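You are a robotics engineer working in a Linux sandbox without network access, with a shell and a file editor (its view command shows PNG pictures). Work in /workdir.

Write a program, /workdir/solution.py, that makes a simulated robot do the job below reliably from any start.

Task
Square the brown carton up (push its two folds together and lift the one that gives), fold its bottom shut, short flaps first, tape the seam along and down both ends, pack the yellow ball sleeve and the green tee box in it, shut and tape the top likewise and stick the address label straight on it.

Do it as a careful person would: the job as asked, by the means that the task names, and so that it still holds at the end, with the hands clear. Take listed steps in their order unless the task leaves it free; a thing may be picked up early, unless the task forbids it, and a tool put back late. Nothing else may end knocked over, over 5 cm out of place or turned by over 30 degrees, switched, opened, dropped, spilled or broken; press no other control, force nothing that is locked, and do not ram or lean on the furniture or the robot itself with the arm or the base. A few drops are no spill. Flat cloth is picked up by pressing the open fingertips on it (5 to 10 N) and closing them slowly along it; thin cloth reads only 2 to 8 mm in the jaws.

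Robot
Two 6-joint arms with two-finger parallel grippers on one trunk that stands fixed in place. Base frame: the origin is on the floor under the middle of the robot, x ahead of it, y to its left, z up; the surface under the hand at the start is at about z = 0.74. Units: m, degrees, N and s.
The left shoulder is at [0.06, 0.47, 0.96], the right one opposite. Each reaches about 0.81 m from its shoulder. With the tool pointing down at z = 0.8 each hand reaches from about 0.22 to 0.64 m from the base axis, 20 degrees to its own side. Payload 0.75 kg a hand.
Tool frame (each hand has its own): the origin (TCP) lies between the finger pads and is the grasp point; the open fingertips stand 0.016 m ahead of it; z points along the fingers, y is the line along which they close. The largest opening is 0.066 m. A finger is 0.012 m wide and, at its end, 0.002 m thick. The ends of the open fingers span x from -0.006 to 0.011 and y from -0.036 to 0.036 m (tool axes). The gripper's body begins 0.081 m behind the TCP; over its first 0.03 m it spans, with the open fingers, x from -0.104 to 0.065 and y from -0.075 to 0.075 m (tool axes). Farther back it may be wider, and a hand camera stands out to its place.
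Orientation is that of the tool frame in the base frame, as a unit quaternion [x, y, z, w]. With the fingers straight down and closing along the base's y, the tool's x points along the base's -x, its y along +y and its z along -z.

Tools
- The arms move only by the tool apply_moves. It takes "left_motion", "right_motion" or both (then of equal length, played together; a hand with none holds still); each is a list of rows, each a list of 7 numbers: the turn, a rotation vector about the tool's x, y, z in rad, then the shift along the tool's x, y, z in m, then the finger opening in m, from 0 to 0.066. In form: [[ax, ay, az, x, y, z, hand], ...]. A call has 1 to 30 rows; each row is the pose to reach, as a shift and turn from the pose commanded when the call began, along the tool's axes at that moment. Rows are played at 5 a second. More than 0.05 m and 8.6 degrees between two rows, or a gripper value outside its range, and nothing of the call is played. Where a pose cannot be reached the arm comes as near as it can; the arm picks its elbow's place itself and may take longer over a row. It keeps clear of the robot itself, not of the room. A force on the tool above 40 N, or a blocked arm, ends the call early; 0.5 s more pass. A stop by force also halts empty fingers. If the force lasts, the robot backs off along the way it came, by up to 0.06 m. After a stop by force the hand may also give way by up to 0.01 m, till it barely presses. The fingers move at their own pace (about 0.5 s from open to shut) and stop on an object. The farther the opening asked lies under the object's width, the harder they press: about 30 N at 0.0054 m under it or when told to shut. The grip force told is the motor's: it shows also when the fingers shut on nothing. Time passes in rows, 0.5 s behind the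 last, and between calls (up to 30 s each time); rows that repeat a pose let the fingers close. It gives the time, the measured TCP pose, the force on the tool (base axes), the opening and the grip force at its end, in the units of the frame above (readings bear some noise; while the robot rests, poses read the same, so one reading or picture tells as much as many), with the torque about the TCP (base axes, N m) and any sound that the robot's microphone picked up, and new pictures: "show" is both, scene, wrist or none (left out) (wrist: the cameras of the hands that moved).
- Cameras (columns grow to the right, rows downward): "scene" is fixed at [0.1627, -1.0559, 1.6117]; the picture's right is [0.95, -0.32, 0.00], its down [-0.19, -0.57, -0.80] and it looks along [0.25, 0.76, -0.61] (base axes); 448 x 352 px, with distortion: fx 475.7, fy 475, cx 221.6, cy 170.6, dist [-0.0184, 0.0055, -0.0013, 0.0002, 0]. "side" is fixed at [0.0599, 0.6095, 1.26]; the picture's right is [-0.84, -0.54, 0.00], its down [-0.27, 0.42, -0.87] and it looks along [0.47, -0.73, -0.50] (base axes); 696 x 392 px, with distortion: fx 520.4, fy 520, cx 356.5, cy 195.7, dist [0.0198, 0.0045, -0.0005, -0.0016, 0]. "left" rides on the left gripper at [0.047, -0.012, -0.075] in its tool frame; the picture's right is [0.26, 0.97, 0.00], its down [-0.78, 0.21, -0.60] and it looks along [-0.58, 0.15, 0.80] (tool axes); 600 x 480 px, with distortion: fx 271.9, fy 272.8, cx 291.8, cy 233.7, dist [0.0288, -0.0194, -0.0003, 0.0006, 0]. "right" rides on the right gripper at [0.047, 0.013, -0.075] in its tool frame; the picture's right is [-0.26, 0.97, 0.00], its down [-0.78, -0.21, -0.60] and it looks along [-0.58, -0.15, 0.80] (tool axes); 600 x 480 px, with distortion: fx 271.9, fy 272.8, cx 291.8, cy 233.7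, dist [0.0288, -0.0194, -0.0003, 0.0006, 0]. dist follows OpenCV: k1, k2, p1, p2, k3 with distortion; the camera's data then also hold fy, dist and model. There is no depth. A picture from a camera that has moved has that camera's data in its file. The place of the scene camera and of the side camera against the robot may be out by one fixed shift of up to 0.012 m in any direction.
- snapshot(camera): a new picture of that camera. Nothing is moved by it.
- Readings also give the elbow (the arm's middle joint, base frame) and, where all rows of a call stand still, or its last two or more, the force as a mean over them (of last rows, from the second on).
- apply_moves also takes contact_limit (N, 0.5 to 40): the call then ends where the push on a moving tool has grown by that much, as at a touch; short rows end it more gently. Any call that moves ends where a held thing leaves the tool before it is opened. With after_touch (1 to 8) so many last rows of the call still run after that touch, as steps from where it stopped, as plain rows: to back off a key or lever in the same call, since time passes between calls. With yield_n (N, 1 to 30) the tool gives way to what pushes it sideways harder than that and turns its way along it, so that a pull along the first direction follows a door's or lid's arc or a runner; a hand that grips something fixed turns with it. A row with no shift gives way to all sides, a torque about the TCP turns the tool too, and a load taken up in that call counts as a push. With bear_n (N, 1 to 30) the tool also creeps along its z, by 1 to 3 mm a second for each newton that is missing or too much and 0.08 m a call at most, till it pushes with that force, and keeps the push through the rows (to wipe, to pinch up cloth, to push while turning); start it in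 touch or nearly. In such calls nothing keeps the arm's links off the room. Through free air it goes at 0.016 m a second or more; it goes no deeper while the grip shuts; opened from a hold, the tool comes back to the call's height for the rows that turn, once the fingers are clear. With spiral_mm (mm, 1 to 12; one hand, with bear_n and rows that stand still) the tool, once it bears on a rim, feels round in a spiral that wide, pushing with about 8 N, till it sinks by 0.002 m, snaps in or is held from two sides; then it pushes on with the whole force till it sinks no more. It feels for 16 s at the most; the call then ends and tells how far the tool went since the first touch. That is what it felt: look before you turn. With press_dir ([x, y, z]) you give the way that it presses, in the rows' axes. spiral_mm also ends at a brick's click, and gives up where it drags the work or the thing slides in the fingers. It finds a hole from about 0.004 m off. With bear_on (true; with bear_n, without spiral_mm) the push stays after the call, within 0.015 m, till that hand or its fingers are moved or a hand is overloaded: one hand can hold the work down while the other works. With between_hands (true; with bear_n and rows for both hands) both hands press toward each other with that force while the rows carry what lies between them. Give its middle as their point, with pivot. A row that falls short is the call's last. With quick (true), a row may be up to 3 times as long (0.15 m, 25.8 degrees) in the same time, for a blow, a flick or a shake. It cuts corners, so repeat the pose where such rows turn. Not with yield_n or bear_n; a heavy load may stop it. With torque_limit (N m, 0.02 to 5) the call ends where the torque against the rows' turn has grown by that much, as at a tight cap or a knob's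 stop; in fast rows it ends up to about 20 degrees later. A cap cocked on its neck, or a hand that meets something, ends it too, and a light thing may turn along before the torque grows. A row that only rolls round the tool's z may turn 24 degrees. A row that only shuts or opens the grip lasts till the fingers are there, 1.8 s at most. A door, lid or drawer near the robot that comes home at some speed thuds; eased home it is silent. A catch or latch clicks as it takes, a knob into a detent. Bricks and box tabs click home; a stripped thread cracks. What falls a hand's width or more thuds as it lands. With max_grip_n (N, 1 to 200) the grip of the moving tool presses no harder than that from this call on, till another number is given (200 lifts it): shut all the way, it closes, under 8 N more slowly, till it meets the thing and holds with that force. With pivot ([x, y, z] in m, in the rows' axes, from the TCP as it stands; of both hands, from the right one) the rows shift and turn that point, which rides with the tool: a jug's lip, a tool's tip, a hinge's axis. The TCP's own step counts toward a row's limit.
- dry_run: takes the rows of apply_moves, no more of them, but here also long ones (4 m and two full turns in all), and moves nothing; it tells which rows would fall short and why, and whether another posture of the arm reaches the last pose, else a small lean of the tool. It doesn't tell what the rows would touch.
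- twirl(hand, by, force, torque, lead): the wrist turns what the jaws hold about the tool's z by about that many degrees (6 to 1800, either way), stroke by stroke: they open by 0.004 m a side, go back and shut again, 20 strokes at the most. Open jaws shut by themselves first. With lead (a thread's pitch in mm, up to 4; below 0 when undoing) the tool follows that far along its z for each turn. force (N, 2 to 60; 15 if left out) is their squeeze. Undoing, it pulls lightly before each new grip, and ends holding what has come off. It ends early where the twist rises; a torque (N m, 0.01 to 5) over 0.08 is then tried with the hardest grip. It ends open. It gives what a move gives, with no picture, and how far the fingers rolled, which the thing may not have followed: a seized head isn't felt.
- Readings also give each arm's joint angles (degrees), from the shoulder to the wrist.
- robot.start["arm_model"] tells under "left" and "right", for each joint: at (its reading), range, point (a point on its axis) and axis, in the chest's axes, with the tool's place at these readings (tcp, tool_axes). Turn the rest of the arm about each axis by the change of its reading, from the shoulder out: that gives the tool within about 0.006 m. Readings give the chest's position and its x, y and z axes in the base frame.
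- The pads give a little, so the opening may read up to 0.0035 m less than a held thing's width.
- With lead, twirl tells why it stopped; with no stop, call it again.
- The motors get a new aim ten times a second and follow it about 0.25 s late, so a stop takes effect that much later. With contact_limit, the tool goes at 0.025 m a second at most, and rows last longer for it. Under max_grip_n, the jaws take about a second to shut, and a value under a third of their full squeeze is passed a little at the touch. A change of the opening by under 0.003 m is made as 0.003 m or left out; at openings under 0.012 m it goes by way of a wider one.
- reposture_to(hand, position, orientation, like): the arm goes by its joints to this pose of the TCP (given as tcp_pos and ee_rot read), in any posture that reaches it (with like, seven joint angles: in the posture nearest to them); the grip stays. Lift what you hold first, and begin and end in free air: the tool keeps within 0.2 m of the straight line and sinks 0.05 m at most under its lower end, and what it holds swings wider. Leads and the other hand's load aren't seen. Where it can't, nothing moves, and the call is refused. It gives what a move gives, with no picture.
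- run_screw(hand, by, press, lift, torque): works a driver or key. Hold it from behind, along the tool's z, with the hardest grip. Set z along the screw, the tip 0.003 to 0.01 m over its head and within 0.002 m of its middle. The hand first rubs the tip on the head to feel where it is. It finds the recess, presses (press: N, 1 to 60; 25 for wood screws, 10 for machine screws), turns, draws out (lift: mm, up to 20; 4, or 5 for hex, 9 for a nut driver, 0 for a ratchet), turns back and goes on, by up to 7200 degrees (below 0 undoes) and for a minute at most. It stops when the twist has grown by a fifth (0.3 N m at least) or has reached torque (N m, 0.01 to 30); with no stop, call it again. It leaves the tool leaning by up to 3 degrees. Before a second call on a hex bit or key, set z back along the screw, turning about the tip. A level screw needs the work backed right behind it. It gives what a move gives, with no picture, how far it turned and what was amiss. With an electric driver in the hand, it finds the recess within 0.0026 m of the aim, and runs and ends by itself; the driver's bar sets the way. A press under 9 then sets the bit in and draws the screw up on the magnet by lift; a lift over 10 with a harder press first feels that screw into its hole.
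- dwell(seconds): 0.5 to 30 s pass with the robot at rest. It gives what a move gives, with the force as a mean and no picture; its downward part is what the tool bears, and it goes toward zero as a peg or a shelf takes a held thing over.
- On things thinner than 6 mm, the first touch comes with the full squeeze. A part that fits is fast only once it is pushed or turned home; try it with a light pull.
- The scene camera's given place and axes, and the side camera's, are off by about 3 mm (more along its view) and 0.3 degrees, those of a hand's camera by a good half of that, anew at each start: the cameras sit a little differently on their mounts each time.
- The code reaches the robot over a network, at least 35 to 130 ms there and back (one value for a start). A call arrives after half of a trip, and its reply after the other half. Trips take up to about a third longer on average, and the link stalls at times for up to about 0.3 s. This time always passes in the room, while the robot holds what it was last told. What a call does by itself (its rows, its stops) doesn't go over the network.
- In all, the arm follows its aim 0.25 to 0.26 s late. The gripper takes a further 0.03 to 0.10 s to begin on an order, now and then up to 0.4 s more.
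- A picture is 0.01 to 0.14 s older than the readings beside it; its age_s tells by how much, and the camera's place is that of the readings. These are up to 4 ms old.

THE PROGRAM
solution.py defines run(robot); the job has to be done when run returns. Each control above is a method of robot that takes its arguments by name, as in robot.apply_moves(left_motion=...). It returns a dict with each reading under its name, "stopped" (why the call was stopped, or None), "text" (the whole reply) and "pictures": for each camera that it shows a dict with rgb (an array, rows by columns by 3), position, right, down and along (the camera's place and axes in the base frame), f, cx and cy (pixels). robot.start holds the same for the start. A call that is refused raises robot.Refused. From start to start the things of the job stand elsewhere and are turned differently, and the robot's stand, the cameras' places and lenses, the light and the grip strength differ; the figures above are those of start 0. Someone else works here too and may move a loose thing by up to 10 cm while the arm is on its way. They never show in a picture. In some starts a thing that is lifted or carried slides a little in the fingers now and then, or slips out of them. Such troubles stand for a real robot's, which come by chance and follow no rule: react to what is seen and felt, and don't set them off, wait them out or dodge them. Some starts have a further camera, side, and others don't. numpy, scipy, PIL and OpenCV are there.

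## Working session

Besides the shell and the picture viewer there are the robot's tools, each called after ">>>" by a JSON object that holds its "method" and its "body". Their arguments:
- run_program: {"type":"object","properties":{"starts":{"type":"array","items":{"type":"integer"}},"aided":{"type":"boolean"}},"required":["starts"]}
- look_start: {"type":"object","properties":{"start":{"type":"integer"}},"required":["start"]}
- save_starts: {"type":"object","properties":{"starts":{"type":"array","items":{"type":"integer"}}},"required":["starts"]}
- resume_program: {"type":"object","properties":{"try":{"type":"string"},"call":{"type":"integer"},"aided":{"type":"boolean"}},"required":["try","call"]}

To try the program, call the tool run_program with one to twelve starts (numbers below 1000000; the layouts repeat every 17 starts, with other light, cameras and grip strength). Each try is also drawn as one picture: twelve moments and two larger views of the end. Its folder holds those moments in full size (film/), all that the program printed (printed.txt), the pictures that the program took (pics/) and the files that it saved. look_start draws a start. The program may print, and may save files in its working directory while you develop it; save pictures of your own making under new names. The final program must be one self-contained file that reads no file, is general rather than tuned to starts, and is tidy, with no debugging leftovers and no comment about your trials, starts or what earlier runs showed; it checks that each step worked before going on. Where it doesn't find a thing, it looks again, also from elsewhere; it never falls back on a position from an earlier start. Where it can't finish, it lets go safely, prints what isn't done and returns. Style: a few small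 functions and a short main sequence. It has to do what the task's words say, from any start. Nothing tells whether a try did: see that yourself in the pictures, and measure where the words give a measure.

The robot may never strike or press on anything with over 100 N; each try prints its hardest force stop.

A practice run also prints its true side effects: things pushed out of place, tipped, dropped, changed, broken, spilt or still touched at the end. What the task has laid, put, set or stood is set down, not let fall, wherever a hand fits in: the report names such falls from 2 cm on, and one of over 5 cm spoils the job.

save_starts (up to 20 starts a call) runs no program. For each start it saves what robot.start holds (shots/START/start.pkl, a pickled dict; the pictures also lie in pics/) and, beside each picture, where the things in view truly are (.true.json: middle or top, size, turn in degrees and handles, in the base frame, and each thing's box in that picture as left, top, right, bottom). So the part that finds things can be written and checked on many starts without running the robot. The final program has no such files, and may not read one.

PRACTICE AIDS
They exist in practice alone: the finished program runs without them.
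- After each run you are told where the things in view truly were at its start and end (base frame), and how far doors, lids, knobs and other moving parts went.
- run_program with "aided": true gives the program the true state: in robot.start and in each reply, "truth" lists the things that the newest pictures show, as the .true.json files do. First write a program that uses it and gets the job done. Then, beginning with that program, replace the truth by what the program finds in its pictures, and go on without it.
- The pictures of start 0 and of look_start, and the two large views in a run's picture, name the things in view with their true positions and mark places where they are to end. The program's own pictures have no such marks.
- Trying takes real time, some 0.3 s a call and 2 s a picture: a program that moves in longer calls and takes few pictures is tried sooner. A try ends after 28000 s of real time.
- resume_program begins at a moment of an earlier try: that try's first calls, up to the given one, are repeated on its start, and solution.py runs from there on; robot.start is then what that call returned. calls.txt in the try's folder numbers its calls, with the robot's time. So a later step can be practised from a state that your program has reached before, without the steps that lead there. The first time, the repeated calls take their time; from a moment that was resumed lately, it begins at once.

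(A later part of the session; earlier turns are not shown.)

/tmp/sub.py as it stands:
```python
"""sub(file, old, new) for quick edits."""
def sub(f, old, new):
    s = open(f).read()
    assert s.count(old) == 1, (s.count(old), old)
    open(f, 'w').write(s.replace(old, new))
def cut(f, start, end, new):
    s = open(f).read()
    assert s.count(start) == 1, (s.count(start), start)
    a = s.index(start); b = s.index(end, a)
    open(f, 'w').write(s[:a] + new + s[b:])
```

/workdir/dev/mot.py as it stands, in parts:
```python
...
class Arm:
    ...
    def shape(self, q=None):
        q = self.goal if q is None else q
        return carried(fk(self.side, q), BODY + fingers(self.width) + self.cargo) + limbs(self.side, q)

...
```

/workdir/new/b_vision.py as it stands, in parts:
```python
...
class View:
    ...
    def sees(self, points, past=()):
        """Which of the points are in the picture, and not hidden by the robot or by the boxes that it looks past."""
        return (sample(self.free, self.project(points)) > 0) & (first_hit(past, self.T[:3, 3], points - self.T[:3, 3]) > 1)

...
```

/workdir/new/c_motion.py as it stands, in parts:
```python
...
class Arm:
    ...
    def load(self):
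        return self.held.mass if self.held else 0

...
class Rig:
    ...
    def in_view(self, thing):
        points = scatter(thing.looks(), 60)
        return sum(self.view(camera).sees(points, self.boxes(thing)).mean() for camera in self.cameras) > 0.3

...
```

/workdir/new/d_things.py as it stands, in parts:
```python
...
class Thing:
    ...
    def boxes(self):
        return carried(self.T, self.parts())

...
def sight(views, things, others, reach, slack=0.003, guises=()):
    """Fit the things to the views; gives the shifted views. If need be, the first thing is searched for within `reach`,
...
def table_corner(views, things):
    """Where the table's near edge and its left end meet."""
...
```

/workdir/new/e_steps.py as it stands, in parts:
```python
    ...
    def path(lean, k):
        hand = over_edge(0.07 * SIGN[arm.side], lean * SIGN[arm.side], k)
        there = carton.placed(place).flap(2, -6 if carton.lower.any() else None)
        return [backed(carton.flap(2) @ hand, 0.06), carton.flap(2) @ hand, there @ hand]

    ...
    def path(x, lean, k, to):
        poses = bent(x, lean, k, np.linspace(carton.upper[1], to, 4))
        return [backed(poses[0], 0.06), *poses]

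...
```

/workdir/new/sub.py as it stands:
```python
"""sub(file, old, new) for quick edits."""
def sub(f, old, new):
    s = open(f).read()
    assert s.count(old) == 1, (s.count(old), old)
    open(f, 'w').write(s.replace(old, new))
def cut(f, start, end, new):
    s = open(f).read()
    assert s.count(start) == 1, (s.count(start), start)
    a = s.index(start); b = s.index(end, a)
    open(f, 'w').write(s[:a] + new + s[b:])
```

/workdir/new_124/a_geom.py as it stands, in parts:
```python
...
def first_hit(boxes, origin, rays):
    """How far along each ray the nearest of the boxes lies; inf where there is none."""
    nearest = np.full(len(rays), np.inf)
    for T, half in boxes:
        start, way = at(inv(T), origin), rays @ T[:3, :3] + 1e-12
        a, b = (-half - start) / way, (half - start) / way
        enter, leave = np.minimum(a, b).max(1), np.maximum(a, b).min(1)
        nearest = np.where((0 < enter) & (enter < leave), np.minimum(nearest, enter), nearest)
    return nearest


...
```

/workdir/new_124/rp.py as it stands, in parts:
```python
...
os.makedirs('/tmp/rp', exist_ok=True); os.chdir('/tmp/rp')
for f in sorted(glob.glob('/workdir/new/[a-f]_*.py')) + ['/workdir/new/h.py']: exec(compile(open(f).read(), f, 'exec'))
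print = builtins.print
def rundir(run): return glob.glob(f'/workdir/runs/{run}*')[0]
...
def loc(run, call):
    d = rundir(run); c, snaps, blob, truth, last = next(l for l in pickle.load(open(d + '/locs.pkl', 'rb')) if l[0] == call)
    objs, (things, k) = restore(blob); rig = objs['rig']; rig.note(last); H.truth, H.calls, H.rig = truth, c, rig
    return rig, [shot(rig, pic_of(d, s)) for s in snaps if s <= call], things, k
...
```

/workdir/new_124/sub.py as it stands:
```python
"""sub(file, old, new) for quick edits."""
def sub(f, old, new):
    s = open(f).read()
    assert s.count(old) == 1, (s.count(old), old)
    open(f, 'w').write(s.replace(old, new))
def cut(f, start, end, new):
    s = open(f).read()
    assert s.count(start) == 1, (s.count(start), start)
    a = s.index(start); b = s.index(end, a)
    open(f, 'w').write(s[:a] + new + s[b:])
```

```bash
cd /workdir/new; cat > /tmp/e.py <<'EOF'
import sys; sys.path.insert(0,'/workdir/new')
from sub import *
sub('a_geom.py','nearest = np.full(len(rays), np.inf)','nearest = np.full(np.shape(rays)[:-1], np.inf)')
sub('a_geom.py','np.minimum(a, b).max(1), np.maximum(a, b).min(1)','np.minimum(a, b).max(-1), np.maximum(a, b).min(-1)')
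EOF
python3 /tmp/e.py; for f in [a-f]_*.py; do diff ../new_124/$f $f; done; cat rp.py
```

```text
161c161
<     nearest = np.full(len(rays), np.inf)
---
>     nearest = np.full(np.shape(rays)[:-1], np.inf)
165c165
<         enter, leave = np.minimum(a, b).max(1), np.maximum(a, b).min(1)
---
>         enter, leave = np.minimum(a, b).max(-1), np.maximum(a, b).min(-1)
66,67c66,68
<     def sees(self, points):
<         return sample(self.free, self.project(points)) > 0
---
>     def sees(self, points, past=()):
>         """Which of the points are in the picture, and not hidden by the robot or by the boxes that it looks past."""
>         return (sample(self.free, self.project(points)) > 0) & (first_hit(past, self.T[:3, 3], points - self.T[:3, 3]) > 1)
174,175c175
<     keep = (ahead != behind) & np.isinf(view.hits(boxes + carried(thing.T, thing.vague), pixels + 4 * out)) & view.sees(points)
<     keep &= first_hit(others, view.T[:3, 3], points - view.T[:3, 3]) > 1
---
>     keep = (ahead != behind) & np.isinf(view.hits(boxes + carried(thing.T, thing.vague), pixels + 4 * out)) & view.sees(points, others)
230c230
<             if not (work and look):
---
>             if not (work and look and self.rig.in_view(work)):
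335a336,339
>     def in_view(self, thing):
>         points = scatter(thing.looks(), 60)
>         return sum(self.view(camera).sees(points, self.boxes(thing)).mean() for camera in self.cameras) > 0.3
> 
353c357
<             free = (first_hit(self.boxes(), view.T[:3, 3], points - view.T[:3, 3]) > 1) & view.sees(points) & view.sees(beside)
---
>             free = view.sees(points, self.boxes()) & view.sees(beside)
13a14
> FEEDER_HEIGHT = 0.075
28a30,31
>     tumble = np.pi  # how far a mishap may turn it
> 
74a78,79
>     tumble = np.pi / 2
> 
124c129,130
<         return [self.placed(self.T, bright=[(T, half[[0, 2, 1]]) for T, half in self.bright])]
---
>         return [self.placed(self.T, floor=floor, bright=[(T, half[order]) for T, half in self.bright])
>                 for floor in (TABLE, TABLE + FEEDER_HEIGHT) for order in ([0, 1, 2], [0, 2, 1])]
132,133c138,139
<         handle, head = block([-0.1515, -0.0275, -0.014], [-0.027, -0.0075, 0.013]), block([0.06, -0.063, -0.029], [0.154, -0.02, 0.029])
<         tape, plate = (pose([0.11, 0, 0], rot(Z, -48)), np.array([0.057, 0.002, 0.025])), block([-0.039, -0.045, -0.029], [0.08, 0.016, -0.025])
---
>         handle, head = block([-0.1515, -0.0275, -0.014], [-0.027, -0.0075, 0.013]), block([0.06, -0.063, -0.029], [0.154, -0.044, 0.029])
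>         tape, plate = (pose([0.099, -0.01, 0], rot(Z, -48)), np.array([0.057, 0.017, 0.027])), block([-0.039, -0.045, -0.029], [0.08, 0.016, -0.025])
138c144
<                 for pitch, roll in ((0, 0), (4.3, 180), (21, -90), (7, 90))]
---
>                 for pitch, roll in ((0, 0), (4.3, 180), (21, -90), (7, 90), (-48, -90))]
143c149
<     body, back = (block([x, -0.059, -0.075], [0.095, 0.059, -0.001]) for x in (-0.013, 0.05))
---
>     body, back = (block([x, -0.059, -FEEDER_HEIGHT], [0.095, 0.059, -0.001]) for x in (-0.013, 0.05))
184c190
<     if share < 0.55:
---
>     if share < (0.65 if guises else 0.55):
30a31,35
>     def look(around, reach):
>         for arm in arms:
>             arm.watch(thing, around)
>         return rig.locate(thing, reach=(reach, reach, thing.tumble), guises=thing.guises())
> 
33,34c38
<     looks = [(last, 80, (0.12, 0.12, 0.8)), (last, 40, (0.3, 0.3, np.pi)), (last, 110, (0.3, 0.3, np.pi))]
<     for thing.T, around, reach in looks + [(pose(spot, last[:3, :3]), 40, (0.21, 0.21, np.pi)) for spot in spots]:
---
>     for thing.T, *how in [(last, 80, 0.15), (last, 40, 0.3), (last, 110, 0.4)] + [(pose(spot, last[:3, :3]), 40, 0.21) for spot in spots]:
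36,38c40,42
<             for arm in arms:
<                 arm.watch(thing, around)
<             return rig.locate(thing, reach=reach, guises=thing.guises())
---
>             if look(*how) > 0.12:
>                 look(60, 0.1)
>             return
113c117,120
<     goal, ends = carton.placed(goal).T, {arm: touches(-0.14 * SIGN[arm.side], (-0.03, 0.03, 0.08)) for arm in rig.arms}
---
>     def over_table(x):
>         return touches(x, [z for z in (-0.03, 0.03, 0.08) if min(at(T, [x, 0, z])[0] for T in (carton.T, stop)) > rig.near_edge + 0.015])
> 
>     goal = carton.placed(goal).T
115a123
>         ends = {arm: over_table(-0.14 * SIGN[arm.side]) for arm in rig.arms}
170c178
<         return moved(at_low_fold(carton, off, *spot), low + up * Z), moved(at_high_fold(carton, skew, off), high)
---
>         return moved(at_low_fold(carton, off, *spot), low + up * Z), moved(at_high_fold(carton, skew, off), high + up * Z)
175a184,185
>         if skew < 15 and distance(left.tcp, right.tcp) < distance(*tips(skew)) - 0.03:
>             raise Failed("the fingertips slid over a fold")
181c191
<     high = RANDOM.uniform(0.002, 0.004) * Z + (-0.005 * Z if first else right.press(-4 * Z, at_high_fold(carton, 0, 0.012)))
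---
>     high = RANDOM.uniform(-0.001, 0.0005) * Z + (-0.002 * Z if first else right.press(-4 * Z, at_high_fold(carton, 0, 0.012)))
246c256
<     arm.grasp(taken, 22, 0.001, 0.014)
---
>     arm.grasp(taken, 22, 0.001, 0.02)
677c687
<     """Give the shut carton half a turn on the bench, in two strokes, each time by two opposite corners."""
---
>     """Turn the carton's bare end to the right, in two strokes, each time by two opposite corners."""
694c704
<     for _ in range(4):
---
>     for _ in range(6):
696c706,708
<             return
---
>             carton.T = carton.T @ pose(R=rot(Z, 180))
>             if not taped(rig, carton, ON_WALL):
>                 return
715d726
<     carton.T = carton.T @ pose(R=rot(Z, 180))
"""Replay helpers: loc(run, call) gives the rig before that locate and its views."""
import glob, pickle, os, json, builtins
os.makedirs('/tmp/rp', exist_ok=True); os.chdir('/tmp/rp')
for f in sorted(glob.glob('/workdir/new/[a-f]_*.py')) + ['/workdir/new/h.py']: exec(compile(open(f).read(), f, 'exec'))
print = builtins.print
def rundir(run): return glob.glob(f'/workdir/runs/{run}*')[0]
def pic_of(d, call):
    """The picture that call number `call` returned."""
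    calls = [l.split() for l in open(d + '/calls.txt')]; snaps = [int(c[0]) for c in calls if c[-1] == 'snapshot']
    fs = sorted([f for f in glob.glob(d + '/pics/*.png') if '/000_' not in f], key=lambda f: int(os.path.basename(f).split('_')[0]))
    return fs[snaps.index(call) - len(snaps)]
def loc(run, call):
    d = rundir(run); c, snaps, blob, truth, last = next(l for l in pickle.load(open(d + '/locs.pkl', 'rb')) if l[0] == call)
    objs, (things, k) = restore(blob); rig = objs['rig']; rig.note(last); H.truth, H.calls, H.rig = truth, c, rig
    return rig, [shot(rig, pic_of(d, s)) for s in snaps if s <= call], things, k
def shot(rig, f):
    cam = next(c for c in rig.cameras if f.endswith('_' + c.name + '.png'))
    if cam.arm:
        j = json.load(open(f[:-3] + 'json')); T = pose(j['position'], axes(j['along'], x=j['right'])) @ inv(cam.mount)
        q = min(cam.arm.nominal.solutions(T), key=lambda q: np.abs(q - cam.arm.q).sum(), default=cam.arm.q)
        if np.abs(q - cam.arm.q).max() > 0.1: rig.last = dict(rig.last, **{cam.name + '_joint angles': np.insert(np.degrees(q), 2, 0)})
    return rig.view(cam).develop({'rgb': cv2.imread(f)[..., ::-1].copy()})
def draw(views, things, others=(), out='/workdir/v/a.png', scale=1.0, cols=2):
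    ims = []
    for v in views:
        im = v.rgb.copy(); im[v.free == 0] //= 2
        for t in things:
            hiding = list(others) + [b for o in things if o is not t for b in o.boxes()]
            owner, local, px, out_ = outline(v, t, hiding)
            if len(owner):
                found, clear = seek_edges(v, t.colour, px, out_, 3); good = clear & (np.abs(((found - px) * out_).sum(1)) < 2.5)
                for p, g in zip(px, good): cv2.circle(im, tuple(np.int32(p)), 1, (0, 255, 0) if g else (255, 0, 255), -1)
        im = cv2.resize(im, None, fx=scale, fy=scale); pad = np.zeros((int(480 * scale), int(700 * scale), 3), np.uint8); pad[:im.shape[0], :im.shape[1]] = im; ims.append(pad)
    ims += [0 * ims[0]] * (-len(ims) % cols)
    cv2.imwrite(out, np.vstack([np.hstack(ims[k:k + cols]) for k in range(0, len(ims), cols)])[..., ::-1])
```

```bash
cd /workdir/new; cat > /tmp/t.py <<'EOF'
exec(open('/workdir/new/rp.py').read())
d = rundir('124_start102'); calls=[l[0] for l in pickle.load(open(d + '/locs.pkl', 'rb'))]
print(len(calls), calls[:10])
rig, views, things, k = loc('124_start102', calls[5])
print(views[0].sees(np.random.rand(4,5,3)).shape, rig.in_view(things[0]), k)
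print(table_corner(views, rig.things if hasattr(rig,'things') else things))
print(sight(views, things, rig.boxes(*things), (0.12,0.12,0.5))[0].T)
EOF
python3 /tmp/t.py; python3 mk.py; cat mk.py; cat f_main.py
```

```text
124 [114, 128, 135, 150, 160, 169, 180, 188, 197, 204]
(4, 5) True {}
(np.float64(0.3060000000000001), np.float64(0.3994766941104697))
[[ 0.93522642 -0.29055616  0.20230831  0.28677283]
 [-0.35404322 -0.77107609  0.52924008 -0.5982369 ]
 [ 0.00222114 -0.56658519 -0.82400018  1.60799985]
 [ 0.          0.          0.          1.        ]]
"""mk.py [run_dir point] [stop=N] [extra.py ...]: builds solution.py with the harness, resuming at a checkpoint."""
import sys, subprocess, base64, re, glob
a = sys.argv[1:]; extra = [x for x in a if x.endswith('.py')]; stop = [x for x in a if x.startswith('stop=')]; a = [x for x in a if x not in extra + stop]
tail = ''
if a and a[1].startswith('@'):
    import pickle
    d = glob.glob(f'/workdir/runs/{a[0]}*')[0]
    blob = next(l[2] for l in pickle.load(open(d + '/locs.pkl', 'rb')) if l[0] == int(a[1][1:]))
    tail += 'AT = %s, base64.b64decode(%r)\n' % (a[1][1:], base64.b64encode(blob).decode())
elif a:
    d = glob.glob(f'/workdir/runs/{a[0]}*')[0]
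    tail += 'RESUME = base64.b64decode(%r)\n' % base64.b64encode(open(f'{d}/state{int(a[1]):02d}.bin', 'rb').read()).decode()
    print(d.replace('/workdir/', ''), [l for l in open(d + '/log.txt') if l.startswith(f'== {a[1]} ')])
if stop: tail += f'STOP = {stop[0][5:]}\n'
open('/tmp/tail.py', 'w').write(tail)
subprocess.run(['/workdir/new/build.sh', 'h.py', *extra, '/tmp/tail.py'])


# ---------------------------------------------------------------- the job

JOB = [("clear the bench", clear_bench),
       ("square the carton", partial(attempt, square)),
       ("stand it up", partial(attempt, stand_up)),
       ("shut its bottom", shut),
       ("tape its bottom", tape),
       ("turn it over", partial(attempt, flip)),
       ("pack it", fill),
       ("shut its top", shut),
       ("tape its top", tape),
       ("stick the label on", label_carton)]


def find_things(rig):
    for _ in range(2):
        with suppress(Failed):
            return look_round(rig)
    look_round(rig)


def run(robot):
    rig, done = Rig(robot), 0
    try:
        find_things(rig)
        for _, step in JOB:
            step(rig, rig.carton)
            done += 1
    except (Failed, robot.Refused) as why:
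        print(f"Stopped, as {why}. Not done: {', '.join(what for what, _ in JOB[done:])}.")
        for arm in rig.arms:
            withdraw(arm)
```

```bash
cd /workdir/new; python3 mk.py stop=1; cat h.py | head -120
```

```text
# ================================================================ development harness
import base64, builtins, io, pickle, sys, time, traceback, zlib
np.set_printoptions(suppress=True, linewidth=220)
H = type("H", (), dict(calls=0, point=0, skip=None, truth={}, rig=None, locs=[], shares=[], snaps=[], t0=time.process_time()))
LOG = open("log.txt", "w")
NAMES = {"carton": "brown carton", "ball sleeve": "yellow ball sleeve", "tee box": "green tee box", "tape gun": "red tape gun",
         "label feeder": "address label", "label": "address label"}


def print(*a):
    builtins.print(*a, file=LOG, flush=True)


def mm(v):
    return "[" + " ".join("%.0f" % (1000 * x) for x in np.ravel(v)) + "]"


def opt(o):
    return "(" + " ".join("%g" % round(x, 3) if np.ndim(x) == 0 else mm(x[:3, 3]) for x in o) + ")"


def where(skip=()):
    f, out = sys._getframe(2), []
    while f and len(out) < 2:
        n = f.f_code.co_name
        if n not in skip and n[0] not in "<_" and n not in ("attempt", "run", "begin", "watch", "locate", "seek", "choose"): out.append(n)
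        f = f.f_back
    return "/".join(out[::-1])


class Proxy:
    def __init__(self, robot):
        self.robot, self.start, self.Refused = robot, robot.start, robot.Refused

    def __getattr__(self, name):
        def _call(**k):
            try: reply = getattr(self.robot, name)(**k)
            except self.Refused as e:
                print("  #%d REFUSED" % H.calls, name, str(e)[:200]); raise
            H.calls += 1
            if name == "snapshot": H.snaps.append(H.calls)
            for t in reply.get("truth") or []: H.truth[t["name"]] = dict(t, call=H.calls)
            if name != "snapshot":
                for line in reply["text"].splitlines():
                    if line.startswith("heard") and "rip" not in line or "out of reach" in line: print("  #%d" % H.calls, where(), line[:150])
                if reply.get("stopped"): print("  #%d STOP" % H.calls, where(("play", "move", "both", "shift", "jaws", "repose")), reply["stopped"][:110])
            return reply
        return _call


def live(rig):
    out = {"rig": rig, "left": rig.left, "right": rig.right}
    out.update({"cam_" + c.name: c for c in rig.cameras})
    out.update({n: getattr(rig, n) for n in ("carton", "sleeve", "tees", "feeder", "gun") if hasattr(rig, n)})
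    return out


def dump(rig, extra=None):
    objs = live(rig); ids = {id(o): k for k, o in objs.items()}
    ids.update({id(v): "G" + k for k, v in globals().items() if isinstance(v, Colour) or isinstance(v, type) and v.__module__ == Rig.__module__})
    f = io.BytesIO(); p = pickle.Pickler(f); p.persistent_id = lambda o: ids.get(id(o))
    state = {k: {a: ({x: y for x, y in b.items() if x not in ("pictures", "truth")} if a == "last" else b) for a, b in vars(o).items() if a != "robot"} for k, o in objs.items()}
    p.dump((state, extra))
    return zlib.compress(pickle.dumps(({k: type(o).__name__ for k, o in objs.items()}, f.getvalue())))


def restore(blob, objs=None):
    kinds, data = pickle.loads(zlib.decompress(blob))
    objs = objs or {k: object.__new__(globals()[c]) for k, c in kinds.items()}
    u = pickle.Unpickler(io.BytesIO(data)); u.persistent_load = lambda k: globals()[k[1:]] if k[0] == "G" else objs[k]
    state, extra = u.load()
    for k, v in state.items(): vars(objs[k]).update(v)
    if "gun" in objs: objs["gun"].__class__, objs["gun"].vague = Gun, Gun().vague
    if not hasattr(objs["rig"], "gun_place") and "gun" in objs: objs["rig"].gun_place = objs["gun"].T
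    return objs, extra


def checkpoint(name):
    """True if the step is to be skipped."""
    H.point += 1
    if H.skip is not None:
        if H.point < H.skip: return True
        H.skip = None; restore(RESUME, H.objs); H.rig.note(H.rig.robot.dwell(seconds=0.5)); patch(H.rig)
    elif not MOCK:
        H.rig.note(H.rig.robot.dwell(seconds=0.5))
    if not MOCK: open("state%02d.bin" % H.point, "wb").write(dump(H.rig, (H.point, H.calls, H.job, H.job_point)))
    print("== %d %s #%d t=%.0f cpu=%.0f" % (H.point, name, H.calls, H.rig.last["time"], time.process_time() - H.t0))
    if H.point == STOP: raise KeyboardInterrupt


def flaps():
    g = lambda n: H.truth.get("brown carton " + n)
    a = lambda n: "%3.0f" % g(n)["now"] if g(n) and g(n)["call"] > H.calls - 5 else "  -"
    fl = {w: [a(f"{s} {w} flap").strip() for s in ("left", "right", "front", "back")] for w in ("bottom", "top")}
    return "w" + a("left wall").strip() + "".join(" %s %s" % (w[0], " ".join(v)) for w, v in fl.items() if set(v) - {"0", "-0", "1", "-1", "-", "2"})


def against(thing):
    t = H.truth.get(NAMES[thing.name])
    if not t or t["call"] < H.calls - 5: return ""
    if thing.name == "carton":
        off = min([at(thing.T @ thing.wall(s), [0, -CARD / 2, 0]) - t["centre"] for s in (2, 3)], key=np.linalg.norm)
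        return "err %s %.0f %s" % (mm(off), (bearing(thing.T[:3, 0]) - t["yaw"] + 90) % 180 - 90, flaps())
    if thing.name == "tape gun" and not thing.floor:
        d = inv(thing.T)[:3, :3] @ unit(np.array(t["centre"]) - t["handles"][0])
        return "err %s dir %.0f %.0f grip %s %s" % (mm(thing.T[:3, 3] - t["centre"]), bearing(d) - 10.4, np.degrees(d[2]), mm(inv(H.rig.right.in_hand)[:3, 3]), inv(H.rig.right.in_hand)[:3, 2].round(2))
    return "err %s %.0f tilt %s" % (mm(thing.T[:3, 3] - t["centre"]), (bearing(thing.T[:3, 0]) - t["yaw"] - 90 * ("label" in thing.name) + 90) % 180 - 90, t["tilt"])


def traced():
    _attempt, _locate, _refine, _choose, _begin, _press, _shows, _grasp = attempt, Rig.locate, refine, Arm.choose, Arm.begin, Arm.press, Rig.redder, Arm.grasp

    def _a(step, rig, thing, *more, **k):
        if not checkpoint(step.__name__ + " " + thing.name): return step(rig, thing, *more) if MOCK else _attempt(step, rig, thing, *more, **k)

    def _r(views, things, others, slack):
        out = _refine(views, things, others, slack); H.shares.append(round(float(out[2]), 2)); H.used = "".join(v.camera.name[:2] + " " for v in views)
        return out
```

>>> {"method": "run_program", "body": {"starts": [104], "aided": true}}

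```text
start 104: the program ran to its end; ended at 158 s after 112 calls; force stops 0; side effects: none; picture: runs/127_start104/film.png
truly, at the start (base frame, m): brown carton middle [0.462, -0.1, 0.742], turned -105.0 degrees; yellow ball sleeve middle [0.345, 0.113, 0.763], turned 105.0 degrees; brown carton inside top [0.419, -0.088, 0.818], turned -105.0 degrees; green tee box middle [0.463, 0.095, 0.755], turned 88.0 degrees; address label middle [0.522, 0.264, 0.815], turned -89.0 degrees; brown carton back bottom flap middle [0.337, -0.221, 0.751], turned to 0.0 degrees (shut 90.0, open 0.0); brown carton back wall middle [0.423, -0.245, 0.751], turned to 178.0 degrees (shut 90.0, open 0.0); brown carton front bottom flap middle [0.376, -0.077, 0.742], turned to 0.0 degrees (shut 90.0, open 0.0); brown carton left bottom flap middle [0.388, -0.049, 0.748], turned to 0.0 degrees (shut 90.0, open 0.0); brown carton right bottom flap middle [0.333, -0.251, 0.744], turned to -0.0 degrees (shut 90.0, open 0.0); brown carton left wall middle [0.47, -0.071, 0.748], turned to 2.0 degrees (shut 90.0, open 0.0); brown carton back top flap middle [0.508, -0.268, 0.751], turned to 0.0 degrees (shut 90.0, open 0.0); label feeder middle [0.558, 0.264, 0.777], turned -89.0 degrees; brown carton front top flap middle [0.548, -0.124, 0.742], turned to 0.0 degrees (shut 90.0, open 0.0); brown carton left top flap middle [0.552, -0.093, 0.748], turned to 0.0 degrees (shut 90.0, open 0.0); red tape gun middle [0.492, -0.525, 0.769], turned 5.0 degrees
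truly, at the end (base frame, m): brown carton middle [0.462, -0.1, 0.742], turned -105.0 degrees; yellow ball sleeve middle [0.345, 0.113, 0.763], turned 105.0 degrees; brown carton inside top [0.419, -0.088, 0.818], turned -105.0 degrees; green tee box middle [0.463, 0.095, 0.755], turned 88.0 degrees; address label middle [0.522, 0.264, 0.815], turned -89.0 degrees; brown carton right wall middle [0.415, -0.274, 0.744], turned to 2.0 degrees (shut 90.0, open 0.0); brown carton back wall middle [0.423, -0.245, 0.751], turned to 178.0 degrees (shut 90.0, open 0.0); brown carton right top flap middle [0.496, -0.296, 0.744], turned to -0.0 degrees (shut 90.0, open 0.0); label feeder middle [0.558, 0.264, 0.777], turned -89.0 degrees; red tape gun middle [0.492, -0.525, 0.769], turned 5.0 degrees; brown carton back top flap middle [0.508, -0.268, 0.751], turned to 0.0 degrees (shut 90.0, open 0.0); brown carton right bottom flap middle [0.333, -0.251, 0.744], turned to -0.0 degrees (shut 90.0, open 0.0); brown carton back bottom flap middle [0.337, -0.221, 0.751], turned to 0.0 degrees (shut 90.0, open 0.0)
truly, parts that move: brown carton back bottom flap turns from 90 (shut) to 0 (open) degrees: 0 at the start, 0 to 0 on the way, 0 at the end; brown carton back wall turns from 90 (shut) to 0 (open) degrees: 178 at the start, 178 to 178 on the way, 178 at the end; brown carton front bottom flap turns from 90 (shut) to 0 (open) degrees: 0 at the start, 0 to 0 on the way, 0 at the end; brown carton left bottom flap turns from 90 (shut) to 0 (open) degrees: 0 at the start, 0 to 0 on the way, 0 at the end; brown carton right bottom flap turns from 90 (shut) to 0 (open) degrees: -0 at the start, -0 to -0 on the way, -0 at the end; brown carton left wall turns from 90 (shut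) to 0 (open) degrees: 2 at the start, 2 to 2 on the way, 2 at the end; brown carton back top flap turns from 90 (shut) to 0 (open) degrees: 0 at the start, 0 to 0 on the way, 0 at the end; brown carton front top flap turns from 90 (shut) to 0 (open) degrees: 0 at the start, 0 to 0 on the way, 0 at the end
```

```bash
cd /workdir/new; python3 mk.py
```

```text
(no output)
```

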